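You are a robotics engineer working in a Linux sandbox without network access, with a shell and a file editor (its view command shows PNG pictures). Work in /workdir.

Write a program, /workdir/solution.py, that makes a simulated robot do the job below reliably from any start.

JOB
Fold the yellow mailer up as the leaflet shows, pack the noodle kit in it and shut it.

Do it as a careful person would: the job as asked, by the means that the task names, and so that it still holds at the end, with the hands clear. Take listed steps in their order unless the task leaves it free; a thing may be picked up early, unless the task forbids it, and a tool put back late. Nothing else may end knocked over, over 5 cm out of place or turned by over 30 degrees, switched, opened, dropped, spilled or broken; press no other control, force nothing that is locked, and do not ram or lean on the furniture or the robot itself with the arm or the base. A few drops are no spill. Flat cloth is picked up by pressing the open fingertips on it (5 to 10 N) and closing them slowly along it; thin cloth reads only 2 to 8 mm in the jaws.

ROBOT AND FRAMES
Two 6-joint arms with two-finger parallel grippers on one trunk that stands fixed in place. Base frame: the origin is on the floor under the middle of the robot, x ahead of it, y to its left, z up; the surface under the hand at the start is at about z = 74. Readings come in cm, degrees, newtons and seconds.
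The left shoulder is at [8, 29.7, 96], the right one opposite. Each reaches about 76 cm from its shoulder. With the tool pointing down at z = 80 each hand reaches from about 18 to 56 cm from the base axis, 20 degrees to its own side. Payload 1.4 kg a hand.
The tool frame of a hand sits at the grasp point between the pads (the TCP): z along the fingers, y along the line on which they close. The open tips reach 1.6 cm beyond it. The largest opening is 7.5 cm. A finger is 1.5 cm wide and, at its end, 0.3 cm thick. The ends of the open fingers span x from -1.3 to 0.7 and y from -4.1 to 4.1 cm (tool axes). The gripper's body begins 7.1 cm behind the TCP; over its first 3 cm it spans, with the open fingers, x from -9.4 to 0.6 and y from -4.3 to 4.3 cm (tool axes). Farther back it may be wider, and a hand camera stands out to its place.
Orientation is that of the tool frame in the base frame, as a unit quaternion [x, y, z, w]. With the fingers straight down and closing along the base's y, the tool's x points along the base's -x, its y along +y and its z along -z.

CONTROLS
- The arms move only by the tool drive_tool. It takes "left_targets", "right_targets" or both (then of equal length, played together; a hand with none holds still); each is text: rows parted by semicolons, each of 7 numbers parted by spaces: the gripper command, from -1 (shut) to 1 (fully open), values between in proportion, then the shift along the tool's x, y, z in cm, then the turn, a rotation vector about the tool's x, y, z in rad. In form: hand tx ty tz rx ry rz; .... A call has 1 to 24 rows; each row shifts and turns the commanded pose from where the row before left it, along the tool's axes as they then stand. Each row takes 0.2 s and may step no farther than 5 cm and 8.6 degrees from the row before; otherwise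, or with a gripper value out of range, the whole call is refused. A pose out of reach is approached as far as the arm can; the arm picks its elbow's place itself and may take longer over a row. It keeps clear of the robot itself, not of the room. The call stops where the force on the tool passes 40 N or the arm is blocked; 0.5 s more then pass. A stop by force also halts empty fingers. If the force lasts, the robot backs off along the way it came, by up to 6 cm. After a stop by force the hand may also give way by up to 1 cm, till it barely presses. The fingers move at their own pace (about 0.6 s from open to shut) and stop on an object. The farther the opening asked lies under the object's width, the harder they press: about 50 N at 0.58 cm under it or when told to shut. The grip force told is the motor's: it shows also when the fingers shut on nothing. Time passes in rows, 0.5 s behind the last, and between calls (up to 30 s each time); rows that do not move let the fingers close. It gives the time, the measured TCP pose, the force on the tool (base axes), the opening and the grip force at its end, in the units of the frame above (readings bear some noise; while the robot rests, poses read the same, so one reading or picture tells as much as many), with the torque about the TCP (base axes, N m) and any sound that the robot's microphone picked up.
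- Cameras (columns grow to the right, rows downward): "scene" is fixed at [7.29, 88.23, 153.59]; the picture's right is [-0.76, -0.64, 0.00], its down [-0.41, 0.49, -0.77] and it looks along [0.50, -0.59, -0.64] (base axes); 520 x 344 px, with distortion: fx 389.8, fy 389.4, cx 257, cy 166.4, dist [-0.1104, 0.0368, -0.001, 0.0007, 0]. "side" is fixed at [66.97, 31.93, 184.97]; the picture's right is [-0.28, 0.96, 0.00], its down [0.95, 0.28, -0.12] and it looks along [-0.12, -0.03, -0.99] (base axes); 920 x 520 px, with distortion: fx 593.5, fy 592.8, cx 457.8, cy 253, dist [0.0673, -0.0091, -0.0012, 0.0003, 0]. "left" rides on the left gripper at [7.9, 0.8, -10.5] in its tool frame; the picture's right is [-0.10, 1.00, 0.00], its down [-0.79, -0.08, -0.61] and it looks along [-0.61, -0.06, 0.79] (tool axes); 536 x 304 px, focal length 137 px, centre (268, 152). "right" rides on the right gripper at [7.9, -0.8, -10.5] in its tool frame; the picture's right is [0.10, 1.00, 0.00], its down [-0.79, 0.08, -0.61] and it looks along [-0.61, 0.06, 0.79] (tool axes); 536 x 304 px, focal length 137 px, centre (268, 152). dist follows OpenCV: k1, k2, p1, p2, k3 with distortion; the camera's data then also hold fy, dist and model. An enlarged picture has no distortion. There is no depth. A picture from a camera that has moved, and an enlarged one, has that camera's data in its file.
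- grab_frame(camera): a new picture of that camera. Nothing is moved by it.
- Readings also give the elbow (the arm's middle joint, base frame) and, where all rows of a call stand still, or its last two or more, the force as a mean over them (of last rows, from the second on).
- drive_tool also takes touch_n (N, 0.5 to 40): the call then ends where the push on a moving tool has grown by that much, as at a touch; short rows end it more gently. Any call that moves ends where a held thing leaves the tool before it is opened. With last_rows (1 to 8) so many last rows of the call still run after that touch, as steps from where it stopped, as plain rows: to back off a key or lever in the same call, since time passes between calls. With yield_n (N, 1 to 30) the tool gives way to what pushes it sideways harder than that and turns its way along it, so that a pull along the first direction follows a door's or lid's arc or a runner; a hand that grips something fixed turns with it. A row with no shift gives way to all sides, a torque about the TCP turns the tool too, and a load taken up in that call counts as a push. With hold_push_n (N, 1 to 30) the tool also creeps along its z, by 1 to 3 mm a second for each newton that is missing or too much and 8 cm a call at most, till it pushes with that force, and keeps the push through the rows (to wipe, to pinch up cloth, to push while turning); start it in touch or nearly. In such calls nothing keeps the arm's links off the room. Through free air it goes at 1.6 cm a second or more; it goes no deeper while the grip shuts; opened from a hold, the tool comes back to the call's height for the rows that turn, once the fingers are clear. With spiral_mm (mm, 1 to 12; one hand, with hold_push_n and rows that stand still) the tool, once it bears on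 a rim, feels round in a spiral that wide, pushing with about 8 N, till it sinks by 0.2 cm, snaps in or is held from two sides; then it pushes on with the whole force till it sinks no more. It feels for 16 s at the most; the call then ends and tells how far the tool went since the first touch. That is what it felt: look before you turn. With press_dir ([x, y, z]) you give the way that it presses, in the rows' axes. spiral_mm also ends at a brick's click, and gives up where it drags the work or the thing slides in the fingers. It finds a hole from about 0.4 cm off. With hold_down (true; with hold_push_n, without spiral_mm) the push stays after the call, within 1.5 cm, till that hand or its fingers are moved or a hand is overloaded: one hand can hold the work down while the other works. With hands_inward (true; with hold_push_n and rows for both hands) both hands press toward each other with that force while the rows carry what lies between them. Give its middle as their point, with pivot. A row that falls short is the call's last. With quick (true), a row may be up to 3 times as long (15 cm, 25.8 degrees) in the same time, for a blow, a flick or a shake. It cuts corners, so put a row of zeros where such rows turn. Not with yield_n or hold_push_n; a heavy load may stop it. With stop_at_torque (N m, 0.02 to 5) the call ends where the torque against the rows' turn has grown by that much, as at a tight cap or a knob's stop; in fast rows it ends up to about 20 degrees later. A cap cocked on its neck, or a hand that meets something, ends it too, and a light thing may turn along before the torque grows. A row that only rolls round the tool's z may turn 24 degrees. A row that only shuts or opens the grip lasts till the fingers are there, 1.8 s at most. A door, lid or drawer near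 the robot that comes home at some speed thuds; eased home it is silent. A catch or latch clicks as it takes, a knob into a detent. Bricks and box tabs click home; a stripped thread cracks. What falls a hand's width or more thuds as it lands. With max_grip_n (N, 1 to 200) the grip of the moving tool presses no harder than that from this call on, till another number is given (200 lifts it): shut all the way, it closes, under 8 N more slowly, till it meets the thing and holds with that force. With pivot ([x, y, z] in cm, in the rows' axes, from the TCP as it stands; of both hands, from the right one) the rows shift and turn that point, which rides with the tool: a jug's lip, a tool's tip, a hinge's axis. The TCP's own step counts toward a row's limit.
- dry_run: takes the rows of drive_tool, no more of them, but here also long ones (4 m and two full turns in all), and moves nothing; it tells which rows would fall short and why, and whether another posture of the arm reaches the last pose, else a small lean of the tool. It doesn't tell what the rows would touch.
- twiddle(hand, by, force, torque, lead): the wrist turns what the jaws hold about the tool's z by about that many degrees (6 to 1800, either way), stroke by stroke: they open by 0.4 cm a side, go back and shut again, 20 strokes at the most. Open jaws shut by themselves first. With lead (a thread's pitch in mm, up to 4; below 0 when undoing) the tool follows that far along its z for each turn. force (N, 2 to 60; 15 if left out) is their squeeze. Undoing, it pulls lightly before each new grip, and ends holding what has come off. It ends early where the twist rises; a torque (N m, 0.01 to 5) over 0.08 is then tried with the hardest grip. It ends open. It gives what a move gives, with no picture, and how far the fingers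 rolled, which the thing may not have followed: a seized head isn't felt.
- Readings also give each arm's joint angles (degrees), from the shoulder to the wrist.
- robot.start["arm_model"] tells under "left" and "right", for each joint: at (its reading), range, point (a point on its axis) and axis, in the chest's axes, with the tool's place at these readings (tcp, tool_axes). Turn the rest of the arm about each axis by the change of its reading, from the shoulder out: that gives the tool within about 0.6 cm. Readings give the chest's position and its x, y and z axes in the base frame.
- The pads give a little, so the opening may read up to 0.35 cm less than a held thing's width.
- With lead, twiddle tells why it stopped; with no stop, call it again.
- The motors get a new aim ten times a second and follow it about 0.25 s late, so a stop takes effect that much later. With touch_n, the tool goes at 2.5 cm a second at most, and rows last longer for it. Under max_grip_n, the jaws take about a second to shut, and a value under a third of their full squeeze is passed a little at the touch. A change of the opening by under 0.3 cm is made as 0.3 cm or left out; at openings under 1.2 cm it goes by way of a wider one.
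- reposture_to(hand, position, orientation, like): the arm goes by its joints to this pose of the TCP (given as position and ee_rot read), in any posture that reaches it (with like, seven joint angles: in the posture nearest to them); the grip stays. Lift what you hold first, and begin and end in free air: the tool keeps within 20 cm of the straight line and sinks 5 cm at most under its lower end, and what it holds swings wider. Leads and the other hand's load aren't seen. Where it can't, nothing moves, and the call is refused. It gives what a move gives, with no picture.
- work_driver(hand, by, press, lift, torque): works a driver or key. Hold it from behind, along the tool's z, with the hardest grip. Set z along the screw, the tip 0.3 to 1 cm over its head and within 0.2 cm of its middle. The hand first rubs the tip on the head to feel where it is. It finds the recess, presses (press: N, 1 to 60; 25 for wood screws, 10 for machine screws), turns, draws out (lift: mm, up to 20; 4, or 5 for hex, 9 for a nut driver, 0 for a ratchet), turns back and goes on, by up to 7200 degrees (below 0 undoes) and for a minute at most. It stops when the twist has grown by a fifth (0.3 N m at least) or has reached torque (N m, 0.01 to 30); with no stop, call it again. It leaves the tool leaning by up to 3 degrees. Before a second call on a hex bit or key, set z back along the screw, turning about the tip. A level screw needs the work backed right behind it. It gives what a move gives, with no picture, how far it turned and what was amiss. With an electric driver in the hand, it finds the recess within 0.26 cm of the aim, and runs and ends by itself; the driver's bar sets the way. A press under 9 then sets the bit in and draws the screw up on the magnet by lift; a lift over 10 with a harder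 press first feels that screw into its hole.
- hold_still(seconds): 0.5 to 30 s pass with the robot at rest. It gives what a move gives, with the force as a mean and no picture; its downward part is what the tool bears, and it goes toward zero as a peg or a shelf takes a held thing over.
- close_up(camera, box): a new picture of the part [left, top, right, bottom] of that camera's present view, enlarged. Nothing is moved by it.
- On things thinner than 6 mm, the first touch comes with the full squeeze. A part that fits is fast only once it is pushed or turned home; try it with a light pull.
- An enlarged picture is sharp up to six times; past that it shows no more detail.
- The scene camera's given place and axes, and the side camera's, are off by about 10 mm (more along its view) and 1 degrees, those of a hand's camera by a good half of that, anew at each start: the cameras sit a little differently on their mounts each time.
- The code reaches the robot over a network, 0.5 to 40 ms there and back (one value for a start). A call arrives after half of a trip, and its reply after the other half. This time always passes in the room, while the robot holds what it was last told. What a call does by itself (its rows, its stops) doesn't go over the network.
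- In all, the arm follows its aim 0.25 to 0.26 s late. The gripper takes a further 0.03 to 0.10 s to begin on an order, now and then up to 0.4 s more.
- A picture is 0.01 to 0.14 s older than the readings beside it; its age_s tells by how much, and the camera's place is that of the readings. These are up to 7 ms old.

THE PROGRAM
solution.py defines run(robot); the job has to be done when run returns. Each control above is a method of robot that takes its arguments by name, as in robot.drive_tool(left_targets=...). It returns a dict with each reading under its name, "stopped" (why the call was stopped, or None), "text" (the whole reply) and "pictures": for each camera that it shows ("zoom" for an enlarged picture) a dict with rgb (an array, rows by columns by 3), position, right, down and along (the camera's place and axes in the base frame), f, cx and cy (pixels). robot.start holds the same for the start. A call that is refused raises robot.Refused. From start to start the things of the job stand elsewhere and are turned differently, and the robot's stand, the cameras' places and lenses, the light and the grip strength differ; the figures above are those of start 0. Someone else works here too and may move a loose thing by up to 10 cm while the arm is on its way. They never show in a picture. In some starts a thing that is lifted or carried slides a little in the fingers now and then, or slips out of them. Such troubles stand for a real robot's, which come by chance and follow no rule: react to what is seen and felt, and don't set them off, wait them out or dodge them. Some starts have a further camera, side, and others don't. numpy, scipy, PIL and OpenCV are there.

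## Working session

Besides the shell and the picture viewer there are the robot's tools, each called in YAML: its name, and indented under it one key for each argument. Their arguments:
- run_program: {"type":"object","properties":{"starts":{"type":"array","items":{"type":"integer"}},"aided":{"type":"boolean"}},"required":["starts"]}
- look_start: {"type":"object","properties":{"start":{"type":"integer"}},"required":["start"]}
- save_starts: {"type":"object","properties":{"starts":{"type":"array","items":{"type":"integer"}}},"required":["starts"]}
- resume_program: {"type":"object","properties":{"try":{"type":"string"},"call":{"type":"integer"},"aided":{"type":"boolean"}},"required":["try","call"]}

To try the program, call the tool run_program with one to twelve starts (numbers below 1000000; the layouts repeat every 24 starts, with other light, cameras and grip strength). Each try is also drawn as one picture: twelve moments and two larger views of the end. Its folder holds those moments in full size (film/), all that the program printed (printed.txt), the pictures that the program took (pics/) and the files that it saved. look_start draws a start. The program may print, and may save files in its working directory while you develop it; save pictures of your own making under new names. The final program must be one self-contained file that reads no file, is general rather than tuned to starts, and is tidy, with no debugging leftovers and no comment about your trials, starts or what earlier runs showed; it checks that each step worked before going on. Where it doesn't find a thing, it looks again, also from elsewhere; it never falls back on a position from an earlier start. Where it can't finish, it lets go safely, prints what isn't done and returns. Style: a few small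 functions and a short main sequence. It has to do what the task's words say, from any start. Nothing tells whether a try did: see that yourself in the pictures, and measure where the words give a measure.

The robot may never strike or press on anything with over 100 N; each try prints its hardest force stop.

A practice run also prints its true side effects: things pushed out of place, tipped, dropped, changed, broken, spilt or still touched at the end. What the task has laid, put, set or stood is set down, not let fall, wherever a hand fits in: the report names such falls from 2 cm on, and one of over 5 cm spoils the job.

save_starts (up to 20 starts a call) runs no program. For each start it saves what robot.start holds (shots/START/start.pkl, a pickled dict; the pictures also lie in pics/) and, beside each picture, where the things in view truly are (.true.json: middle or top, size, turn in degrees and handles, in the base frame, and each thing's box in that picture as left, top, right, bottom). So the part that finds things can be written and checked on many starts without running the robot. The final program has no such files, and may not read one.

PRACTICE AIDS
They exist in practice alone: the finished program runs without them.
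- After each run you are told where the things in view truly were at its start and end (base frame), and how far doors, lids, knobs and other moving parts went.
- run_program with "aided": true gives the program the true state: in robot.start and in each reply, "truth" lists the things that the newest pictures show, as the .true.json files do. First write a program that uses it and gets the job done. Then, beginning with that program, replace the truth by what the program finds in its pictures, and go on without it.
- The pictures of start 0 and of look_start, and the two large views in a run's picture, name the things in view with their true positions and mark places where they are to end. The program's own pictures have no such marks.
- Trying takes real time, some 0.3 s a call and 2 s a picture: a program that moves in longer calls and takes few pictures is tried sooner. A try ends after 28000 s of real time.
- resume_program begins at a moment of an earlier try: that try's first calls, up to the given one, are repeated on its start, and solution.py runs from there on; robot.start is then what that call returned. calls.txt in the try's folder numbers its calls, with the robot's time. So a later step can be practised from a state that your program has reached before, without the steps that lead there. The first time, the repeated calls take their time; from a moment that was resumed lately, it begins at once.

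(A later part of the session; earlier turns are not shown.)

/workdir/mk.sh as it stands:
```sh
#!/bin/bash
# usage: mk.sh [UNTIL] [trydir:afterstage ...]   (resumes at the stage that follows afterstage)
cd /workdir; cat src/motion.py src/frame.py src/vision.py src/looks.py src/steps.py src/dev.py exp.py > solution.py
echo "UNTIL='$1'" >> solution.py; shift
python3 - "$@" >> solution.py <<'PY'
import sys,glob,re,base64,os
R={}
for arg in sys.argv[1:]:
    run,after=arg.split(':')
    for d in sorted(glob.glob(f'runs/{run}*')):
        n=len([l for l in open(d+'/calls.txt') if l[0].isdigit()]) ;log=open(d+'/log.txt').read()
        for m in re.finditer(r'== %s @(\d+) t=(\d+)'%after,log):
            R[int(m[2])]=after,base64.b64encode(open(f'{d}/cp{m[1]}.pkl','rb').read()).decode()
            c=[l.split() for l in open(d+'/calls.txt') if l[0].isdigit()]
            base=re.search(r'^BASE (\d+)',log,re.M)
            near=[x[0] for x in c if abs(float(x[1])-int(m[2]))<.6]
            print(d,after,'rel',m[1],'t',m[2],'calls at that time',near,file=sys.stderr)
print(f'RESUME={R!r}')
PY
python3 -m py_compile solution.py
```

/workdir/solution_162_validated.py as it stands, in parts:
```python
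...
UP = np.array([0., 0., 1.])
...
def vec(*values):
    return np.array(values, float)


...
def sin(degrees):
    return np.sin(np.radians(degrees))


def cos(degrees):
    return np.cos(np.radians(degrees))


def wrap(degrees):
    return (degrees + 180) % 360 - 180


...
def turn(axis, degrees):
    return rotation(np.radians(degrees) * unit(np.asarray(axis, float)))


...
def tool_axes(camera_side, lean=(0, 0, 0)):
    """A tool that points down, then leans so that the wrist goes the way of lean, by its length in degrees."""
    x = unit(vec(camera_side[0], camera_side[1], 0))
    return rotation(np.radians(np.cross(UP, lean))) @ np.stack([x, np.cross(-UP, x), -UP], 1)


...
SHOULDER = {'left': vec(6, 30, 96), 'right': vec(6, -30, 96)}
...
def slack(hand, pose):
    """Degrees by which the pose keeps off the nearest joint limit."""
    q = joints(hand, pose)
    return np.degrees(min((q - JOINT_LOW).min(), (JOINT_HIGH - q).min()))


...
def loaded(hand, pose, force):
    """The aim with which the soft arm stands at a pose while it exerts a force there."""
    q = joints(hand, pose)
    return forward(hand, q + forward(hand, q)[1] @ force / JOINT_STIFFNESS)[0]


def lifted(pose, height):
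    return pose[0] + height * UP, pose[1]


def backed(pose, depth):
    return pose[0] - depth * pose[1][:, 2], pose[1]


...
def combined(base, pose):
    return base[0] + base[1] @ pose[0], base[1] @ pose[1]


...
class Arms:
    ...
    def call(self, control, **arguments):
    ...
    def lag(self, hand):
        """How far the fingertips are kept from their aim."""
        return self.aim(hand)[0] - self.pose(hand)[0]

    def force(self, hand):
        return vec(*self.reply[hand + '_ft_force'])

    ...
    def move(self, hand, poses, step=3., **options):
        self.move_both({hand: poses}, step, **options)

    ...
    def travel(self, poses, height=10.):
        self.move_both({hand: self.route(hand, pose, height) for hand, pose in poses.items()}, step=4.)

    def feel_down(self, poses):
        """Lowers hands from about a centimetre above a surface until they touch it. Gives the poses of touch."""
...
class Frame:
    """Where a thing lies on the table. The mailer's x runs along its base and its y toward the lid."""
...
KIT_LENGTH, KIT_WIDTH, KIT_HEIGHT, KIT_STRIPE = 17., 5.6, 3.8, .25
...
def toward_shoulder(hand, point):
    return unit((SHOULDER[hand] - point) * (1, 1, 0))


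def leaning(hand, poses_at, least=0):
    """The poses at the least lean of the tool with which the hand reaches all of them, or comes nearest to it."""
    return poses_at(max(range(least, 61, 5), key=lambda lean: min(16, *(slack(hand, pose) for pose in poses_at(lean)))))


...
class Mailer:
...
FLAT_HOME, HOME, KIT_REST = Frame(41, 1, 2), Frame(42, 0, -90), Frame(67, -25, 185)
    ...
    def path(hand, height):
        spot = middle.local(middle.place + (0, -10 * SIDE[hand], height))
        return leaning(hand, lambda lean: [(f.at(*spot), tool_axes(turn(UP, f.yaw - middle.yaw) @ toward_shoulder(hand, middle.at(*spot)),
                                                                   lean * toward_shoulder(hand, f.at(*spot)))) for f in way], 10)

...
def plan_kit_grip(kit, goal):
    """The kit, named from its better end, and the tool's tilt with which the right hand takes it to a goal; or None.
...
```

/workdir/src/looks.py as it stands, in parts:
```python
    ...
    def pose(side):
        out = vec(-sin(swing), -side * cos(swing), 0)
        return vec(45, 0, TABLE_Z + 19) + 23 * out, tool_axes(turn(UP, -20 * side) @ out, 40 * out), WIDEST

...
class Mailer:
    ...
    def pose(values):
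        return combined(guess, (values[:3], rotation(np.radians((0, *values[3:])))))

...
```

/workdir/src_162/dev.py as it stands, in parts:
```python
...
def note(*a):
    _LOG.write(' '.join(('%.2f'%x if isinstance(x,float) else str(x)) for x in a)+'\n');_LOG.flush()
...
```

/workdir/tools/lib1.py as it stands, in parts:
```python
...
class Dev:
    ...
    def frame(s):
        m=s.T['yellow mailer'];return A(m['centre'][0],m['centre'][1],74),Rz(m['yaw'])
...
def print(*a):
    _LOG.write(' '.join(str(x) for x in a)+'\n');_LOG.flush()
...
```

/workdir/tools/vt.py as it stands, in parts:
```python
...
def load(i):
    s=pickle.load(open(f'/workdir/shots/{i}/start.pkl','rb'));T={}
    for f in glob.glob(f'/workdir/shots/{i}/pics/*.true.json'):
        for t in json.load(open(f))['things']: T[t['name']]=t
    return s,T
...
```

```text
truly, parts that move: yellow mailer right front ear turns from 90 (shut) to 0 (open) degrees: -0 at the start, -24.4 to 154.2 on the way, 89.6 at the end; yellow mailer front wall turns from 90 (shut) to 0 (open) degrees: 0 at the start, 0 to 148 on the way, 89.4 at the end; yellow mailer right outer wall turns from 90 (shut) to 0 (open) degrees: 0 at the start, 0 to 90.4 on the way, 89.6 at the end; yellow mailer right wall top turns from 90 (shut) to 0 (open) degrees: 0 at the start, -0.1 to 103.3 on the way, 87.7 at the end; yellow mailer right inner wall turns from 90 (shut) to 0 (open) degrees: 0 at the start, -0.1 to 106.8 on the way, 91.7 at the end; yellow mailer left front ear turns from 90 (shut) to 0 (open) degrees: -0 at the start, -24.4 to 150.3 on the way, 89.6 at the end; yellow mailer right back ear turns from 90 (shut) to 0 (open) degrees: 0 at the start, -25.8 to 154.7 on the way, 89.6 at the end; yellow mailer back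 wall turns from 90 (shut) to 0 (open) degrees: -0 at the start, -0 to 148.5 on the way, 90.4 at the end
The noodle kit is packed and the mailer is shut.

start 124: the program ran to its end; ended at 1198 s after 579 calls; force stops 0; side effects: none; picture: runs/165_start124/film.png
truly, at the start (base frame, cm): yellow mailer middle [47.4, 7.8, 74.1], turned 137.0 degrees; noodle kit middle [34.3, -27.0, 75.9], turned 46.0 degrees; yellow mailer inside top [47.1, 7.5, 74.2], turned 137.0 degrees; yellow mailer tuck flap middle [28.1, -13.3, 74.1], turned to -0.0 degrees (shut 90.0, open 0.0); yellow mailer lid middle [34.4, -6.4, 74.1], turned to 0.0 degrees (shut 90.0, open 0.0); yellow mailer left lid wing middle [43.1, -14.8, 74.1], turned to 0.0 degrees (shut 90.0, open 0.0); yellow mailer right lid wing middle [25.3, 1.6, 74.1], turned to 0.0 degrees (shut 90.0, open 0.0); yellow mailer back wall middle [40.8, 0.6, 74.1], turned to -0.0 degrees (shut 90.0, open 0.0); yellow mailer left back ear middle [50.7, -8.3, 74.1], turned to 0.0 degrees (shut 90.0, open 0.0); yellow mailer right back ear middle [31.1, 9.7, 74.1], turned to 0.0 degrees (shut 90.0, open 0.0); yellow mailer right inner wall middle [32.4, 21.5, 74.1], turned to 0.0 degrees (shut 90.0, open 0.0); yellow mailer left outer wall middle [57.5, -1.5, 74.1], turned to 0.0 degrees (shut 90.0, open 0.0); yellow mailer left wall top middle [59.9, -3.8, 74.1], turned to 0.0 degrees (shut 90.0, open 0.0); yellow mailer right wall top middle [34.9, 19.3, 74.1], turned to 0.0 degrees (shut 90.0, open 0.0); yellow mailer right outer wall middle [37.3, 17.0, 74.1], turned to 0.0 degrees (shut 90.0, open 0.0); yellow mailer right front ear middle [44.1, 23.8, 74.1], turned to -0.0 degrees (shut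 90.0, open 0.0)
truly, at the end (base frame, cm): yellow mailer middle [42.6, 0.1, 74.1], turned -88.0 degrees; noodle kit middle [42.1, -0.3, 76.1], turned 92.0 degrees; yellow mailer inside top [43.0, 0.1, 74.2], turned -88.0 degrees; yellow mailer left wall top middle [42.3, 10.5, 80.3], turned to 86.9 degrees (shut 90.0, open 0.0); yellow mailer right wall top middle [42.9, -10.3, 80.3], turned to 86.8 degrees (shut 90.0, open 0.0); yellow mailer left outer wall middle [42.3, 10.7, 77.2], turned to 89.6 degrees (shut 90.0, open 0.0); yellow mailer left back ear middle [45.9, 10.5, 77.0], turned to 89.6 degrees (shut 90.0, open 0.0); yellow mailer left lid wing middle [42.2, 9.8, 77.7], turned to 91.4 degrees (shut 90.0, open 0.0); yellow mailer left inner wall middle [42.3, 10.2, 77.3], turned to 92.5 degrees (shut 90.0, open 0.0); yellow mailer right outer wall middle [42.9, -10.5, 77.2], turned to 89.6 degrees (shut 90.0, open 0.0); yellow mailer right lid wing middle [42.7, -9.6, 77.7], turned to 90.7 degrees (shut 90.0, open 0.0); yellow mailer right inner wall middle [42.8, -10.0, 77.3], turned to 92.5 degrees (shut 90.0, open 0.0); yellow mailer right back ear middle [46.5, -10.2, 77.0], turned to 89.6 degrees (shut 90.0, open 0.0); yellow mailer left front ear middle [38.6, 10.4, 77.1], turned to 89.6 degrees (shut 90.0, open 0.0); yellow mailer right front ear middle [39.2, -10.4, 77.1], turned to 89.6 degrees (shut 90.0, open 0.0); yellow mailer lid middle [42.7, 0.1, 80.1], turned to 91.5 degrees (shut 90.0, open 0.0)
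truly, parts that move: yellow mailer tuck flap turns from 90 (shut) to 0 (open) degrees: -0 at the start, -1.5 to 123.7 on the way, 88.1 at the end; yellow mailer lid turns from 90 (shut) to 0 (open) degrees: 0 at the start, -8.5 to 91.5 on the way, 91.5 at the end; yellow mailer left lid wing turns from 90 (shut) to 0 (open) degrees: 0 at the start, -16.9 to 154 on the way, 91.4 at the end; yellow mailer right lid wing turns from 90 (shut) to 0 (open) degrees: 0 at the start, -16.7 to 152 on the way, 90.7 at the end; yellow mailer back wall turns from 90 (shut) to 0 (open) degrees: -0 at the start, -0 to 148.6 on the way, 90.3 at the end; yellow mailer left back ear turns from 90 (shut) to 0 (open) degrees: 0 at the start, -26.2 to 159 on the way, 89.6 at the end; yellow mailer right back ear turns from 90 (shut) to 0 (open) degrees: 0 at the start, -26.2 to 151.3 on the way, 89.6 at the end; yellow mailer right inner wall turns from 90 (shut) to 0 (open) degrees: 0 at the start, -0.1 to 110.1 on the way, 92.5 at the end
The noodle kit is packed and the mailer is shut.
```

```bash
cd /workdir; cat > tools/seq.py <<'E'
import os,re,sys
for run in sys.argv[1:]:
    d='/workdir/runs/'+run
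    calls=[l.split() for l in open(d+'/calls.txt') if l[0].isdigit()]
    pics=sorted([p for p in os.listdir(d+'/pics') if p.endswith('.png') and not p.startswith('000')],key=lambda p:int(p.split('_')[0]))
    it=iter(pics); out=''
    for c in calls:
        if 'grab_frame' in c: out+=next(it).split('_')[1][0]
        else: out+={'drive_tool':'D','hold_still':'H','reposture_to':'P'}.get(c[3],'?')
    out=out.replace('slr','.').replace('sl','(').replace('sr',')')
    out=re.sub(r'D{2,}',lambda m:'D%d'%len(m[0]),out)
    print(run,re.sub(r'^D\.(D\d?l)+(D\d?r){12}','CAL ',out))
E
python3 tools/seq.py 165_start120 165_start119 165_start121; awk 'NR>=56 && NR<=130' runs/165_start120/calls.txt | tr '\n' ';' | sed 's/ s drive_tool/D/g; s/ s grab_frame/G/g; s/ s reposture_to/P/g'
```

```text
165_start120 CAL D2.D3lDlDlDlDlDlDlDlDlDlDlDlD4rDrDrDrDrDrDrDrD2rDrDrDrD2.D3lDlDlDlDlDlDlDlDlDlDlDlD4rDrDrDrDrDrDrDrD2rDrDrDrD2rDr(DrDrD15rDrD2rDrD2rDrDrDrD16rDrDrDrD14rDrDrDrD5rDrD5rDrD15rDrDrDrD
165_start119 DP.D3lDlDlDlDlDlDlDlDlDlDlDlD4rDrDrDrDrDrDrDrDrDrDrDrD2rDrDrDrD15rDrDrDrDrDrDrDrD8rDrD2.D14.D13.D12.D12.D13.D17HD17.D26HD3.D18HD4.D5)D12HD13HD4.D4(D12HD13HD4P.D5(D13.D4)D13.D4(D28P.D4)D29P.DrDrD4(Dr(Dr(DrDrD3.DrD7.DrD4PPHD2.D4)D2HD3.D4(D2HD3.D4HD2.D20HD2.
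165_start121 CAL D2rDrD15rDrDrDrDrDrD15rDrDrDrDrDrD15rDrDrDrDrDrD7rDrD2.D11.D12.D12.D18HD17.D26HD3.D18HD4.D5)D12HD13HD4.D4(D12HD13HD4.D4(D13.D4)D13.D4(D29.D4)D28.DrDrD4(Dr(Dr(DrDrD3.DrD.DrD4HD2.D4)D2HD3.D4(D2HD3.D4HD2.D20HD2.
56 110.4G;57 114.9D;58 114.9G;59 133.5D;60 136.4D;61 136.4G;62 136.4G;63 136.4G;64 140.3D;65 145.9D;66 146.7D;67 146.7G;68 150.0D;69 150.0G;70 153.3D;71 153.3G;72 157.9D;73 157.9G;74 162.4D;75 162.4G;76 167.0D;77 167.0G;78 170.5D;79 170.5G;80 173.9D;81 173.9G;82 177.2D;83 177.2G;84 181.8D;85 181.8G;86 186.3D;87 186.3G;88 189.6D;89 189.6G;90 195.1D;91 196.0D;92 201.7D;93 202.6D;94 202.7G;95 206.0D;96 206.0G;97 209.3D;98 209.3G;99 213.4D;100 213.4G;101 216.8D;102 216.8G;103 221.3D;104 221.3G;105 224.7D;106 224.7G;107 228.0D;108 228.0G;109 233.3D;110 234.3D;111 234.3G;112 237.2D;113 237.2G;114 239.3D;115 239.3G;116 243.9D;117 243.9G;118 260.7D;119 265.0D;120 265.0G;121 265.0G;122 265.0G;123 269.0D;124 274.7D;125 275.6D;126 275.6G;127 279.0D;128 279.0G;129 282.3D;130 282.3G;
```

View /workdir/runs/165_start120/film.png

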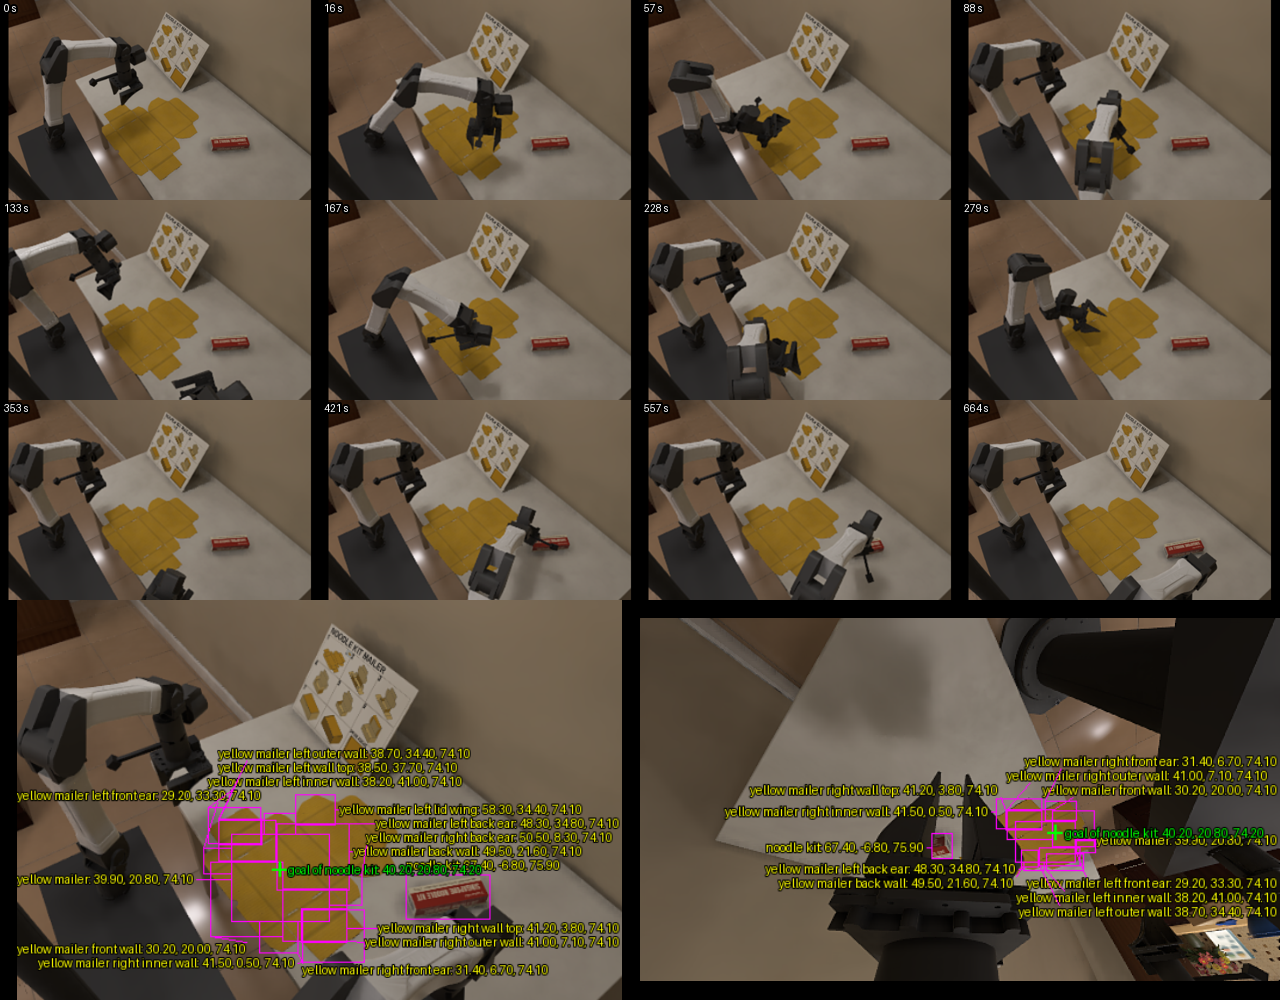

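```bash
cd /workdir; grep -n '#dev' src/looks.py src/vision.py src/steps.py | cut -c1-220 | head -40; cat > exp.py <<'E'
TRIES=0
_fe=fit_errors
def fit_errors(views,frame):
    pickle.dump(dict(views=[(v.name,v.picture,v.reading) for v in views],mailer=TRUTH.get('yellow mailer')),open(f'cal{NCALL[0]}.pkl','wb'))
    r=_fe(views,frame);note('CAL start',frame.place,frame.yaw,'->',r[1].place,r[1].yaw,'share',r[2]);[note('   ',h,np.degrees(r[0][h][:6]).round(1),r[0][h][6:12].round(1),np.degrees(r[0][h][12:]).round(1)) for h in r[0]];return r
_dk=draw_kit
def draw_kit(arms,kit):
    note('DRAW',kit[0])
    mb=arms.move_both
    def logged(paths,*a,**k):
        try: mb(paths,*a,**k)
        finally: note('    ',*['%s%s lag%s F%s'%(h[0],arms.pose(h)[0].round(1),arms.lag(h).round(1),arms.force(h).round(0)) for h in ['right']],vec(*arms.reply['right_joint angles']).round())
    arms.move_both=logged
    try: _dk(arms,kit)
    finally: del arms.move_both
E
./mk.sh aside
```

```text
src/looks.py:34:            note('  afresh', hand, arms.lag(hand))  #dev
src/looks.py:69:        note('calibrated', share, *[np.r_[np.degrees(errors[h][:6]), errors[h][6:12]].round(1) for h in HANDS])  #dev
src/looks.py:111:        compare(self.arms, values, folds, share);keep(self, views, expected)  #dev
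src/looks.py:137:    compare_kit(pose(values), values, cover(views, 'red', top), area, abs(likeness(*fits[0]) - likeness(*fits[1])))  #dev
src/looks.py:166:    keep_kit(views, middle, span)  #dev
src/steps.py:33:    note('touch', hand, round(touch[0][2] - pose[0][2], 2))  #dev
src/steps.py:98:    note('touch', *[round(touch[h][0][2] - TABLE_Z, 2) for h in HANDS])  #dev
src/steps.py:105:    angles(arms, 'dragged', hands=HANDS)  #dev
src/steps.py:121:        note('drag to', goal.place[:2], round(goal.yaw))  #dev
src/steps.py:162:        angles(arms, 'pried %d %d %.1f table %.2f' % (twist, lean, push, table), hands=[hand])  #dev
src/steps.py:178:    angles(arms, 'under', hands=[hand])  #dev
src/steps.py:184:    angles(arms, 'swept', hands=[hand])  #dev
src/steps.py:194:    angles(arms, 'over %d tip %d' % (angle, crease.angle(arms.pose(hand)[0])), hands=[hand])  #dev
src/steps.py:258:    angles(arms, 'ear', hands=[hand])  #dev
src/steps.py:280:    angles(arms, 'wing held', hands=[hand])  #dev
src/steps.py:282:    angles(arms, 'wing back', hands=[hand])  #dev
src/steps.py:285:    angles(arms, 'stood', hands=[hand])  #dev
src/steps.py:302:        angles(arms, str(row), hands=[hand], cam=hand)  #dev
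src/steps.py:305:        angles(arms, 'shut', hands=[hand], cam=hand)  #dev
src/steps.py:324:        angles(arms, 'eased %.1f' % lean, hands=[hand], cam=hand)  #dev
src/steps.py:331:        angles(arms, 'down %.1f' % depth, hands=[hand], cam=hand)  #dev
src/steps.py:394:    angles(arms, 'drawn', hands=['right'])  #dev
src/steps.py:407:    angles(arms, 'kit gripped', hands=['right'])  #dev
src/steps.py:490:    angles(arms, 'kit over', hands=['right']);true_kit(arms)  #dev
src/steps.py:518:        angles(arms, 'kit centred', hands=['right']);true_kit(arms)  #dev
src/steps.py:529:        note('  trouble, kit goes back:', __import__('sys').exc_info()[1])  #dev
src/steps.py:532:    angles(arms, 'kit in', hands=['right']);true_kit(arms)  #dev
src/steps.py:553:    angles(arms, 'wings pinched', hands=HANDS)  #dev
src/steps.py:556:    angles(arms, 'wings in', hands=HANDS)  #dev
src/steps.py:576:        angles(arms, 'pressed', hands=[hand], cam=hand)  #dev
src/steps.py:592:    angles(arms, 'tuck pinched', hands=['right'])  #dev
src/steps.py:595:    angles(arms, 'tuck over', hands=['right'])  #dev
src/steps.py:622:        angles(arms, str(np.round(row)), hands=['right'], cam='scene')  #dev
src/steps.py:624:    angles(arms, 'opened', hands=['right'], cam='scene')  #dev
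src/steps.py:629:        angles(arms, 'press %d' % lid, hands=['right'], cam='scene')  #dev
src/steps.py:644:            note('  trouble in', what, __import__('sys').exc_info()[1])  #dev
src/steps.py:694:        mailer = resumed(mailer)  #dev
src/steps.py:701:        note('TROUBLE', trouble)  #dev
```

run_program:
  starts: [120]
  aided: true

```text
start 120: the program ran to its end; ended at 615 s after 291 calls; force stops 0; side effects: none; picture: runs/166_start120/film.png
truly, at the start (base frame, cm): yellow mailer middle [39.9, 20.8, 74.1], turned -85.0 degrees; noodle kit middle [71.5, -6.4, 75.9], turned 150.0 degrees; yellow mailer inside top [40.2, 20.8, 74.2], turned -85.0 degrees; yellow mailer left outer wall middle [38.7, 34.4, 74.1], turned to 0.0 degrees (shut 90.0, open 0.0); yellow mailer left wall top middle [38.5, 37.7, 74.1], turned to 0.0 degrees (shut 90.0, open 0.0); yellow mailer left front ear middle [29.2, 33.3, 74.1], turned to -0.0 degrees (shut 90.0, open 0.0); yellow mailer left inner wall middle [38.2, 41.0, 74.1], turned to 0.0 degrees (shut 90.0, open 0.0); yellow mailer left back ear middle [48.3, 34.8, 74.1], turned to 0.0 degrees (shut 90.0, open 0.0); yellow mailer front wall middle [30.2, 20.0, 74.1], turned to 0.0 degrees (shut 90.0, open 0.0); yellow mailer back wall middle [49.5, 21.6, 74.1], turned to -0.0 degrees (shut 90.0, open 0.0); yellow mailer left lid wing middle [58.3, 34.4, 74.1], turned to 0.0 degrees (shut 90.0, open 0.0); yellow mailer right outer wall middle [41.0, 7.1, 74.1], turned to 0.0 degrees (shut 90.0, open 0.0); yellow mailer lid middle [59.1, 22.4, 74.1], turned to 0.0 degrees (shut 90.0, open 0.0); yellow mailer right front ear middle [31.4, 6.7, 74.1], turned to -0.0 degrees (shut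 90.0, open 0.0); yellow mailer right back ear middle [50.5, 8.3, 74.1], turned to 0.0 degrees (shut 90.0, open 0.0); yellow mailer right wall top middle [41.2, 3.8, 74.1], turned to 0.0 degrees (shut 90.0, open 0.0)
truly, at the end (base frame, cm): yellow mailer middle [39.9, 20.8, 74.1], turned -85.0 degrees; noodle kit middle [67.0, -25.1, 75.9], turned -178.0 degrees; yellow mailer inside top [40.2, 20.8, 74.2], turned -85.0 degrees; yellow mailer left front ear middle [29.2, 33.3, 74.1], turned to -0.0 degrees (shut 90.0, open 0.0); yellow mailer left inner wall middle [38.2, 41.0, 74.1], turned to 0.0 degrees (shut 90.0, open 0.0); yellow mailer left wall top middle [38.5, 37.7, 74.1], turned to 0.0 degrees (shut 90.0, open 0.0); yellow mailer left outer wall middle [38.7, 34.4, 74.1], turned to 0.0 degrees (shut 90.0, open 0.0); yellow mailer front wall middle [30.2, 20.0, 74.1], turned to 0.0 degrees (shut 90.0, open 0.0); yellow mailer left back ear middle [48.3, 34.8, 74.1], turned to 0.0 degrees (shut 90.0, open 0.0); yellow mailer right inner wall middle [41.5, 0.5, 74.1], turned to 0.0 degrees (shut 90.0, open 0.0); yellow mailer right wall top middle [41.2, 3.8, 74.1], turned to 0.0 degrees (shut 90.0, open 0.0); yellow mailer right back ear middle [50.5, 8.3, 74.1], turned to 0.0 degrees (shut 90.0, open 0.0); yellow mailer back wall middle [49.5, 21.6, 74.1], turned to -0.0 degrees (shut 90.0, open 0.0); yellow mailer right lid wing middle [60.3, 10.3, 74.1], turned to 0.0 degrees (shut 90.0, open 0.0); yellow mailer left lid wing middle [58.3, 34.4, 74.1], turned to 0.0 degrees (shut 90.0, open 0.0); yellow mailer right outer wall middle [41.0, 7.1, 74.1], turned to 0.0 degrees (shut 90.0, open 0.0)
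truly, parts that move: yellow mailer left outer wall turns from 90 (shut) to 0 (open) degrees: 0 at the start, 0 to 0 on the way, 0 at the end; yellow mailer left wall top turns from 90 (shut) to 0 (open) degrees: 0 at the start, 0 to 0 on the way, 0 at the end; yellow mailer left front ear turns from 90 (shut) to 0 (open) degrees: -0 at the start, -0 to -0 on the way, -0 at the end; yellow mailer left inner wall turns from 90 (shut) to 0 (open) degrees: 0 at the start, 0 to 0 on the way, 0 at the end; yellow mailer left back ear turns from 90 (shut) to 0 (open) degrees: 0 at the start, 0 to 0 on the way, 0 at the end; yellow mailer front wall turns from 90 (shut) to 0 (open) degrees: 0 at the start, 0 to 0 on the way, 0 at the end; yellow mailer back wall turns from 90 (shut) to 0 (open) degrees: -0 at the start, -0 to -0 on the way, -0 at the end; yellow mailer left lid wing turns from 90 (shut) to 0 (open) degrees: 0 at the start, 0 to 0 on the way, 0 at the end
```

```bash
cd /workdir; grep -v '^$' runs/166_start120/log.txt | cut -c1-210 | awk 'NR<=75'; grep -c . runs/166_start120/log.txt
```

```text
CAL start [46. 15. 74.] 20 -> [47.51 18.39 74.  ] 25.82 share 0.22
    left [ 0.5 -0.3  0.   2.   0.2  1. ] [ 0.1  0.1  0.1  0.1  0.4 -0.2] [-0.1 -0.   0.1]
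    right [ 0.5  0.1 -0.4 -3.8 -0.6  0.8] [-0.1 -0.1 -0.1  0.4  0.4  0.2] [-0.4  0.2  0.1]
    scene [0. 0. 0. 0. 0. 0.] [ 0.   0.   0.  -0.3 -0.1  0.3] [ 0.3 -0.5  0.1]
calibrated 0.22 [ 0.5 -0.3  0.   2.   0.2  1.   0.1  0.1  0.1  0.1  0.4 -0.2] [ 0.5  0.1 -0.4 -3.8 -0.6  0.8 -0.1 -0.1 -0.1  0.4  0.4  0.2]
CAL start [46. 15. 74.] 20 -> [47.14 18.15 74.  ] 25.31 share 0.22
    left [ 0.8 -0.2  0.1  1.5  0.   1.7] [0.1 0.1 0.  0.1 0.3 0.3] [-0.2 -0.1  0.1]
    right [ 0.6  0.  -0.4 -3.5 -0.7  1.2] [-0.1 -0.1 -0.1  0.3  0.5  0.2] [-0.4  0.1  0.1]
    scene [0. 0. 0. 0. 0. 0.] [ 0.   0.   0.  -0.3 -0.   0.4] [ 0.1 -0.5  0.1]
calibrated 0.22 [ 0.8 -0.2  0.1  1.5  0.   1.7  0.1  0.1  0.   0.1  0.3  0.3] [ 0.6  0.  -0.4 -3.5 -0.7  1.2 -0.1 -0.1 -0.1  0.3  0.5  0.2]
CAL start [38.5 20.  74. ] 280 -> [39.78 20.82 74.  ] 274.55 share 0.98
    left [ 0.5  0.   0.1 -0.3  1.4  1.8] [-0.   0.2 -0.   0.2  0.5 -0.3] [-0.7 -0.1  0.1]
    right [-0.5  0.4  0.1 -5.1 -0.3 -0.6] [ 0.  -0.2 -0.1  0.5  0.5  0.6] [-0.2  0.2 -0. ]
    scene [0. 0. 0. 0. 0. 0.] [ 0.   0.   0.  -0.2 -0.2  1.9] [ 0.4 -0.1  0.7]
calibrated 0.98 [ 0.5  0.   0.1 -0.3  1.4  1.8 -0.   0.2 -0.   0.2  0.5 -0.3] [-0.5  0.4  0.1 -5.1 -0.3 -0.6  0.  -0.2 -0.1  0.5  0.5  0.6]
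== calibrated @176 t=373
#181 KIT [63.1 -4.7 77. ] 24 pitch 28 fit [  5.8   1.2   0.    0.4 -20.8] score 273/562 err [-8.4  1.7  1.1] 54 tilt 0
#181 KIT [71.  -6.3 75.9] -28 pitch 0 fit [  7.5  -1.    0.    0.  -27.7] score 426/667 err [-0.5  0.1  0. ] 2 tilt 0
#186 KIT [70.8 -6.4 76.1] 151 pitch -3 fit [ 7.5 -1.4 -0.1 -3.8 91.9] score 847/1039 err [-0.7  0.   0.2] 1 tilt 0
#186 KIT [71.2 -6.4 75.9] 149 pitch 0 fit [-0.3 -0.8  0.   0.  -7.2] score 2435/2860 err [-0.3  0.   0. ] -1 tilt 0
DRAW [71.24 -6.4  74.  ]
     r[68.2 -3.1 80. ] lag[-0.1  0.3 -0.2] F[-2. -1. -1.] [ 28.  75.   0.  39.  26.  96. -83.]
     r[68.3 -3.1 79.2] lag[-0.1  0.2 -0.4] F[ 1. -0.  0.] [ 28.  76.   0.  40.  25.  96. -83.]
     r[68.2 -3.1 78.7] lag[-0.1  0.3 -0.2] F[-0. -1.  1.] [ 28.  76.   0.  40.  24.  96. -83.]
     r[68.2 -3.1 78.4] lag[-0.1  0.2 -0.2] F[-2. -1.  0.] [ 28.  77.   0.  39.  24.  96. -83.]
     r[68.2 -3.1 78.1] lag[-0.1  0.3 -0.2] F[-3. -3.  1.] [ 28.  77.   0.  40.  24.  96. -83.]
     r[68.2 -3.  78. ] lag[-0.1  0.2 -0.4] F[-2. -0.  1.] [ 28.  77.   0.  40.  23.  96. -83.]
     r[68.4 -3.  77.9] lag[-0.3  0.2 -0.6] F[-2. -1.  2.] [ 28.  77.   0.  40.  22.  96. -83.]
     r[68.6 -3.  77.8] lag[-0.5  0.1 -0.8] F[-2. -1.  2.] [ 28.  78.   0.  40.  22.  96. -84.]
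     r[68.7 -3.  77.8] lag[-0.6  0.1 -1.1] F[-0. -0.  3.] [ 28.  78.   0.  40.  21.  96. -84.]
     r[68.9 -2.9 77.8] lag[-0.8 -0.  -1.4] F[-3. -0.  5.] [ 28.  78.   0.  40.  20.  96. -84.]
     r[57.3 -7.1 75.6] lag[-0.1  0.3  0.1] F[ 2.  1. -0.] [ 30.  54.   0.  91.   1.  96. -82.]
#199 drawn: M(39.9 20.8 -85 0)  | r(29.3 14.9 1.6) lag(-0.3 -0.1 0.1) F(-0 2 -0)
     r[57.4 -7.5 83.5] lag[-0.2  0.3  0.1] F[ 0. -1. -1.] [ 29.  44.   0.  89.  13.  96. -82.]
#204 KIT [71.  -6.9 76.2] -32 pitch -3 fit [  8.    0.5   0.2 -22.9 -58.2] score 995/1416 err [-0.  -0.4  0.3] -3 tilt 0
#204 KIT [71.2 -6.6 75.9] 151 pitch 0 fit [-0.3 -1.   0.   0.  -5.2] score 1535/1857 err [ 0.2 -0.1  0. ] 0 tilt 0
#209 KIT [70.9 -6.7 76.4] -30 pitch -3 fit [  7.6  -0.8   0.2 -18.7 -68.3] score 1547/1996 err [-0.1 -0.2  0.5] -1 tilt 0
#209 KIT [71.3 -6.2 75.9] 152 pitch 0 fit [ 0.2 -1.1  0.   0.  -3.8] score 2601/2940 err [0.3 0.3 0. ] 1 tilt 0
DRAW [71.25 -6.22 74.  ]
     r[68.  -3.2 80.1] lag[-0.1  0.3 -0.3] F[-1. -0.  1.] [ 28.  74.   0.  41.  25.  96. -83.]
     r[68.  -3.3 79. ] lag[-0.1  0.4 -0.2] F[-2. -1.  1.] [ 28.  75.   0.  42.  24.  96. -83.]
     r[68.  -3.3 78.7] lag[-0.1  0.4 -0.2] F[-1.  0.  1.] [ 28.  75.   0.  42.  23.  96. -83.]
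     r[68.  -3.3 78.3] lag[-0.1  0.3 -0.1] F[-1. -1.  0.] [ 28.  76.   0.  41.  24.  96. -83.]
     r[68.  -3.2 77.9] lag[-0.1  0.3 -0. ] F[-4. -2.  1.] [ 28.  77.   0.  40.  24.  96. -83.]
     r[68.1 -3.2 77.9] lag[-0.2  0.2 -0.3] F[-1. -0.  1.] [ 28.  76.   0.  41.  23.  96. -83.]
     r[68.2 -3.1 77.9] lag[-0.3  0.2 -0.6] F[-5. -2.  3.] [ 28.  77.   0.  41.  22.  96. -83.]
     r[68.4 -3.  77.9] lag[-0.5  0.1 -0.9] F[-1. -0.  2.] [ 28.  77.   0.  41.  21.  96. -84.]
     r[68.6 -3.  77.9] lag[-0.7  0.  -1.2] F[0. 1. 3.] [ 28.  77.   0.  41.  20.  96. -84.]
     r[68.8 -2.9 77.8] lag[-0.9 -0.1 -1.4] F[-2. -1.  3.] [ 28.  78.   0.  40.  20.  96. -84.]
     r[69.  -2.8 77.8] lag[-1.1 -0.1 -1.7] F[-1. -1.  4.] [ 28.  78.   0.  40.  19.  96. -84.]
     r[69.2 -2.8 77.7] lag[-1.3 -0.2 -1.9] F[-2. -1.  5.] [ 28.  79.   0.  40.  18.  96. -84.]
     r[57.2 -7.3 75.6] lag[-0.3  0.4  0. ] F[ 1.  1. -1.] [ 30.  54.   0.  91.   1.  96. -82.]
#224 drawn:  | r(29.5 14.8 1.6) lag(-0.4 -0.3 0.0) F(-1 1 -1)
     r[57.6 -7.4 83.5] lag[-0.4  0.1  0.1] F[-0. -1. -1.] [ 29.  44.   0.  87.  14.  96. -82.]
#229 KIT [68.6 -7.2 77.9] -26 pitch -1 fit [  3.5   2.4  -0.5 -25.9 -39.8] score 1349/1853 err [-1.6 -0.6  2. ] 2 tilt 0
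#229 KIT [71.1 -6.4 75.9] 155 pitch 0 fit [-1.5 -1.7  0.   0.  -0.8] score 1508/1883 err [0.9 0.2 0. ] 3 tilt 0
#234 KIT [69.8 -6.8 76.9] -27 pitch -3 fit [  6.5   0.8   0.1 -24.2 -53.6] score 1926/2591 err [-0.4 -0.2  1. ] 1 tilt 0
#234 KIT [71.  -6.1 75.9] 156 pitch 0 fit [-1.2 -1.5  0.   0.  -0.2] score 2513/3068 err [0.8 0.5 0. ] 4 tilt 0
DRAW [70.98 -6.14 74.  ]
     r[67.5 -3.4 80. ] lag[-0.1  0.3 -0.2] F[-1. -1. -0.] [ 28.  72.   0.  46.  23.  96. -84.]
     r[67.5 -3.4 79. ] lag[-0.1  0.3 -0.2] F[-2. -1.  2.] [ 28.  73.   0.  46.  21.  96. -84.]
     r[67.5 -3.4 78.6] lag[-0.1  0.3 -0.1] F[-2. -0.  0.] [ 28.  73.   0.  46.  21.  96. -84.]
     r[67.6 -3.4 78.3] lag[-0.2  0.2 -0.1] F[-2. -1.  1.] [ 28.  74.   0.  46.  21.  96. -84.]
     r[67.6 -3.4 78.1] lag[-0.2  0.2 -0.2] F[-1. -0. -0.] [ 28.  74.   0.  46.  20.  96. -84.]
     r[67.6 -3.4 77.9] lag[-0.2  0.2 -0.3] F[-1. -0.  1.] [ 28.  74.   0.  46.  20.  96. -84.]
     r[67.8 -3.3 77.9] lag[-0.4  0.2 -0.6] F[-1. -0.  2.] [ 28.  74.   0.  46.  19.  96. -84.]
     r[68.1 -3.2 77.8] lag[-0.7  0.1 -0.8] F[-2. -1.  3.] [ 28.  75.   0.  46.  18.  96. -84.]
     r[68.2 -3.2 77.8] lag[-0.8  0.  -1.1] F[-1. -0.  3.] [ 28.  75.   0.  46.  18.  96. -84.]
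     r[68.3 -3.1 77.8] lag[-1.  -0.  -1.4] F[-1.  0.  3.] [ 28.  75.   0.  46.  17.  96. -84.]
     r[68.5 -3.  77.7] lag[-1.1 -0.1 -1.6] F[-1. -1.  6.] [ 28.  76.   0.  46.  16.  96. -84.]
     r[56.7 -7.5 75.6] lag[-0.3  0.4  0.1] F[ 1.  1. -1.] [ 30.  53.   0.  93.  -0.  96. -82.]
#248 drawn:  | r(29.7 14.3 1.6) lag(-0.4 -0.2 0.1) F(-1 1 -1)
     r[57.1 -7.7 83.4] lag[-0.3  0.1  0.2] F[-0. -1. -1.] [ 29.  43.   0.  90.  13.  96. -82.]
#253 KIT [66.7 -8.2 80. ] -29 pitch -6 fit [  1.9   0.4   0.9 -33.7 -30.5] score 1549/2432 err [-2.8 -1.4  4.1] -2 tilt 0
#253 KIT [69.9 -6.4 75.9] 157 pitch 0 fit [-0.6 -1.2  0.   0.   0.9] score 1526/2014 err [0.4 0.4 0. ] 4 tilt 0
99
```

```bash
cd /workdir; ls shots | tr '\n' ' '; cat > t.py <<'E'
import sys,glob,json
sys.path.insert(0,'/workdir')
import importlib.util
spec=importlib.util.spec_from_file_location('s','/workdir/solution_162_validated.py');s=importlib.util.module_from_spec(spec);spec.loader.exec_module(s)
globals().update(vars(s))
def best(kit,offs,tilts,leans):
    b=None
    t=toward_shoulder('right',kit.place);along,across,_=t@kit.axes
    k=kit if along>0 else Frame(*kit.place[:2],kit.yaw+180);across=t@k.y
    for lean in leans:
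      for tilt in tilts:
        g=combined(k.pose,(vec(offs,0,1.5),turn((1,0,0),-lean*np.sign(across))@tool_axes((1,0),(tilt,0,0))))
        sl=min(slack('right',g),slack('right',backed(g,5)),slack('right',lifted(g,3)))
        if sl>5: return lean,tilt,round(sl)
print('r \\ off-radial: main plan / end grip (lean,tilt)')
for r in range(48,80,3):
    row=[]
    for off in (-90,-70,-50,-30,0,30,50,70):
        p=SHOULDER['right'][:2]+r*vec(cos(15),sin(15));k=Frame(*p,195+off)
        b=best(k,5.5,range(25,71,5),(0,8,15))
        row.append('%s%-8s'%('P' if plan_kit_grip(k.pose,KIT_REST) else '-','%d,%d'%b[:2] if b else 'x'))
    print(r,*row)
seen=set()
for f in sorted(glob.glob('shots/*/pics/*.true.json')+glob.glob('shots/*/*.true.json')):
    d=json.load(open(f));d=d if isinstance(d,list) else d.get('things',d)
    for t in d:
        if t['name']=='noodle kit' and f.split('/')[1] not in seen:
            seen.add(f.split('/')[1]);c=vec(*t['centre'][:2]);v=c-SHOULDER['right'][:2];k=Frame(*c,t['yaw'])
            if not plan_kit_grip(k.pose,KIT_REST): print(f.split('/')[1],c,'r %.0f off %.0f'%(np.linalg.norm(v),wrap(2*(t['yaw']-np.degrees(np.arctan2(v[1],v[0]))))/2),best(k,5.5,range(25,71,5),(0,8,15)))
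print(len(seen))
E
python3 t.py
```

```text
0 1 10 11 12 13 14 15 16 17 18 19 2 3 4 5 6 7 8 9 r \ off-radial: main plan / end grip (lean,tilt)
48 P0,25     P0,25     P0,25     P0,25     P0,25     P0,25     P0,25     P0,25    
51 -8,25     P0,25     P0,25     P0,25     P0,25     P0,25     P0,25     P0,25    
54 -15,25    P0,25     P0,25     P0,25     P0,25     P0,25     P0,25     P0,25    
57 -15,25    -8,25     P0,25     P0,25     P0,25     P0,25     P0,25     -8,25    
60 -x        -15,25    -0,30     P0,25     P0,25     P0,25     -0,30     -15,25   
63 -x        -x        -0,45     -0,30     P0,25     -0,30     -0,45     -x       
66 -x        -x        -0,55     -0,35     -0,30     -0,35     -0,55     -x       
69 -x        -x        -8,60     -0,45     -0,40     -0,45     -8,60     -x       
72 -x        -x        -15,70    -0,55     -0,45     -0,55     -15,70    -x       
75 -x        -x        -x        -0,65     -0,55     -0,65     -x        -x       
78 -x        -x        -x        -x        -0,65     -x        -x        -x       
0 [71.5 -6.4] r 70 off -50 (8, 65, 10)
10 [ 67.  -23.2] r 61 off -56 (0, 45, 7)
19 [64.4 -8.4] r 62 off -39 (0, 30, 8)
20
```

```bash
cd /workdir; cat > exp.py <<'E'
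TRIES=0
def experiment(m):
    arms=m.arms
    def truth():
        arms.call('grab_frame',camera='scene');arms.call('grab_frame',camera='left');k=TRUTH['noodle kit'];return Frame(*k['centre'][:2],k['yaw']).pose,k
    for roll,least,force,x in [(90,40,3,6),(0,40,7,6),(0,40,3,6),(45,40,7,6),(0,30,7,6),(90,30,7,6),(0,40,7,4.5)]:
        kit,k=truth()
        toward = toward_shoulder('right', kit[0])
        along, across, _ = toward @ kit[1]
        spot = kit[0] + kit[1] @ (x * np.sign(along), -1.2 * across, KIT_HEIGHT)
        pose = leaning('right', lambda lean: [(spot + height * UP, tool_axes(turn(UP,roll)@toward, lean * toward)) for height in (0, 3)], least)[0]
        arms.gap['right'] = 0
        try:
            arms.travel({'right': lifted(pose, 2)}, 8)
            tip, axes = arms.feel_down({'right': lifted(pose, 1)})['right']
            arms.move('right', [loaded('right', (tip + way * toward, axes), -force * UP) for way in np.arange(0, 2.6, .5)])
            p=arms.pose('right')[0];f=arms.force('right')
            arms.move('right', [arms.pose('right'), lifted(arms.pose('right'), 8)])
        except Trouble as t: note('trouble',t);continue
        arms.travel({'right':(vec(45,-25,90),tool_axes((-1,0)))},12)
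        k2=truth()[1]
        note('roll',roll,'lean %.0f'%np.degrees(np.arccos(-axes[2,2])),'force',force,'touch z %.1f'%(tip[2]-74),'tip moved',(p-spot).round(1),'F',f.round(),'kit',k['centre'],k['yaw'],'->',k2['centre'],k2['yaw'],NCALL[0]-k2['at'])
E
./mk.sh aside 166_start120:calibrated
```

```text
runs/166_start120 calibrated rel 176 t 373 calls at that time ['175', '176']
```

resume_program:
  try: "166_start120"
  call: 176
  aided: true

```text
start 120: the program ran to its end; ended at 498 s after 112 calls; force stops 0; side effects: none; picture: runs/167_start120/film.png
truly, at the start (base frame, cm): yellow mailer middle [39.9, 20.8, 74.1], turned -85.0 degrees; noodle kit middle [71.5, -6.4, 75.9], turned 150.0 degrees; yellow mailer inside top [40.2, 20.8, 74.2], turned -85.0 degrees; yellow mailer left outer wall middle [38.7, 34.4, 74.1], turned to 0.0 degrees (shut 90.0, open 0.0); yellow mailer left wall top middle [38.5, 37.7, 74.1], turned to 0.0 degrees (shut 90.0, open 0.0); yellow mailer left front ear middle [29.2, 33.3, 74.1], turned to -0.0 degrees (shut 90.0, open 0.0); yellow mailer left inner wall middle [38.2, 41.0, 74.1], turned to 0.0 degrees (shut 90.0, open 0.0); yellow mailer left back ear middle [48.3, 34.8, 74.1], turned to 0.0 degrees (shut 90.0, open 0.0); yellow mailer front wall middle [30.2, 20.0, 74.1], turned to 0.0 degrees (shut 90.0, open 0.0); yellow mailer back wall middle [49.5, 21.6, 74.1], turned to -0.0 degrees (shut 90.0, open 0.0); yellow mailer left lid wing middle [58.3, 34.4, 74.1], turned to 0.0 degrees (shut 90.0, open 0.0); yellow mailer right outer wall middle [41.0, 7.1, 74.1], turned to 0.0 degrees (shut 90.0, open 0.0); yellow mailer lid middle [59.1, 22.4, 74.1], turned to 0.0 degrees (shut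 90.0, open 0.0); yellow mailer right front ear middle [31.4, 6.7, 74.1], turned to -0.0 degrees (shut 90.0, open 0.0); yellow mailer right back ear middle [50.5, 8.3, 74.1], turned to 0.0 degrees (shut 90.0, open 0.0); yellow mailer right wall top middle [41.2, 3.8, 74.1], turned to 0.0 degrees (shut 90.0, open 0.0)
truly, at the end (base frame, cm): yellow mailer middle [39.9, 20.8, 74.1], turned -85.0 degrees; noodle kit middle [70.0, -7.1, 75.9], turned 155.0 degrees; yellow mailer inside top [40.2, 20.8, 74.2], turned -85.0 degrees; yellow mailer left front ear middle [29.2, 33.3, 74.1], turned to -0.0 degrees (shut 90.0, open 0.0); yellow mailer left inner wall middle [38.2, 41.0, 74.1], turned to 0.0 degrees (shut 90.0, open 0.0); yellow mailer left wall top middle [38.5, 37.7, 74.1], turned to 0.0 degrees (shut 90.0, open 0.0); yellow mailer left outer wall middle [38.7, 34.4, 74.1], turned to 0.0 degrees (shut 90.0, open 0.0); yellow mailer front wall middle [30.2, 20.0, 74.1], turned to 0.0 degrees (shut 90.0, open 0.0); yellow mailer left back ear middle [48.3, 34.8, 74.1], turned to 0.0 degrees (shut 90.0, open 0.0); yellow mailer right inner wall middle [41.5, 0.5, 74.1], turned to 0.0 degrees (shut 90.0, open 0.0); yellow mailer right wall top middle [41.2, 3.8, 74.1], turned to 0.0 degrees (shut 90.0, open 0.0); yellow mailer right outer wall middle [41.0, 7.1, 74.1], turned to 0.0 degrees (shut 90.0, open 0.0); yellow mailer back wall middle [49.5, 21.6, 74.1], turned to -0.0 degrees (shut 90.0, open 0.0); yellow mailer right back ear middle [50.5, 8.3, 74.1], turned to 0.0 degrees (shut 90.0, open 0.0); yellow mailer right front ear middle [31.4, 6.7, 74.1], turned to -0.0 degrees (shut 90.0, open 0.0); yellow mailer left lid wing middle [58.3, 34.4, 74.1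], turned to 0.0 degrees (shut 90.0, open 0.0)
truly, parts that move: yellow mailer left outer wall turns from 90 (shut) to 0 (open) degrees: 0 at the start, 0 to 0 on the way, 0 at the end; yellow mailer left wall top turns from 90 (shut) to 0 (open) degrees: 0 at the start, 0 to 0 on the way, 0 at the end; yellow mailer left front ear turns from 90 (shut) to 0 (open) degrees: -0 at the start, -0 to -0 on the way, -0 at the end; yellow mailer left inner wall turns from 90 (shut) to 0 (open) degrees: 0 at the start, 0 to 0 on the way, 0 at the end; yellow mailer left back ear turns from 90 (shut) to 0 (open) degrees: 0 at the start, 0 to 0 on the way, 0 at the end; yellow mailer front wall turns from 90 (shut) to 0 (open) degrees: 0 at the start, 0 to 0 on the way, 0 at the end; yellow mailer back wall turns from 90 (shut) to 0 (open) degrees: -0 at the start, -0 to -0 on the way, -0 at the end; yellow mailer left lid wing turns from 90 (shut) to 0 (open) degrees: 0 at the start, 0 to 0 on the way, 0 at the end
```

```bash
cd /workdir; grep -v '^$' runs/167_start120/log.txt | cut -c1-230
```

```text
roll 90 lean 40 force 3 touch z 3.8 tip moved [-0.7 -0.4  1.5] F [0. 0. 4.] kit [71.5, -6.4, 75.9] 150.00 -> [70.4, -6.9, 75.9] 153.00 0
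roll 0 lean 45 force 7 touch z 4.2 tip moved [-1.7 -0.7  0.3] F [0. 0. 6.] kit [70.4, -6.9, 75.9] 153.00 -> [70.5, -6.9, 75.9] 153.00 0
roll 0 lean 45 force 3 touch z 4.1 tip moved [-1.8 -0.8  0.4] F [-1. -1.  0.] kit [70.5, -6.9, 75.9] 153.00 -> [70.8, -6.8, 75.9] 152.00 0
roll 45 lean 45 force 7 touch z 4.1 tip moved [-1.7 -1.   0.2] F [2. 0. 6.] kit [70.8, -6.8, 75.9] 152.00 -> [71.0, -6.7, 75.9] 152.00 0
roll 0 lean 50 force 7 touch z 4.2 tip moved [-2.  -0.9  0.4] F [1. 0. 6.] kit [71.0, -6.7, 75.9] 152.00 -> [71.0, -6.7, 75.9] 152.00 0
roll 90 lean 40 force 7 touch z 3.8 tip moved [-1.7 -0.9 -0. ] F [3. 0. 4.] kit [71.0, -6.7, 75.9] 152.00 -> [69.7, -7.2, 75.9] 155.00 0
roll 0 lean 45 force 7 touch z 4.1 tip moved [-1.7 -0.9  0.3] F [-1.  0.  5.] kit [69.7, -7.2, 75.9] 155.00 -> [70.0, -7.1, 75.9] 155.00 0
```

```bash
cd /workdir; python3 - <<'E'
s=open('exp.py').read()
s=s.replace("[(90,40,3,6),(0,40,7,6),(0,40,3,6),(45,40,7,6),(0,30,7,6),(90,30,7,6),(0,40,7,4.5)]","[(90,55,7,5),(90,50,7,5),(90,45,7,6),(90,40,7,6),(90,40,4,6),(90,30,7,6)]")
s=s.replace("""            arms.move('right', [loaded('right', (tip + way * toward, axes), -force * UP) for way in np.arange(0, 2.6, .5)])
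""","""            tr=[]
            for w0 in (0,2,4):
                arms.move('right', [loaded('right', (tip + way * toward, axes), -force * UP) for way in np.arange(w0, w0+2.1, .5)])
                kk=truth()[1];tr.append('[tip %.1f z%.1f F%d lean%d kit %.1f%s]'%((arms.pose('right')[0]-spot)@toward,arms.pose('right')[0][2]-74,arms.force('right')[2],np.degrees(np.arccos(-arms.pose('right')[1][2,2])),(vec(*kk['centre'])-k['centre'])@toward,'?'*(NCALL[0]-kk['at']>1)))
            note(*tr)
""")
open('exp.py','w').write(s)
E
./mk.sh aside 166_start120:calibrated
```

```text
runs/166_start120 calibrated rel 176 t 373 calls at that time ['175', '176']
```

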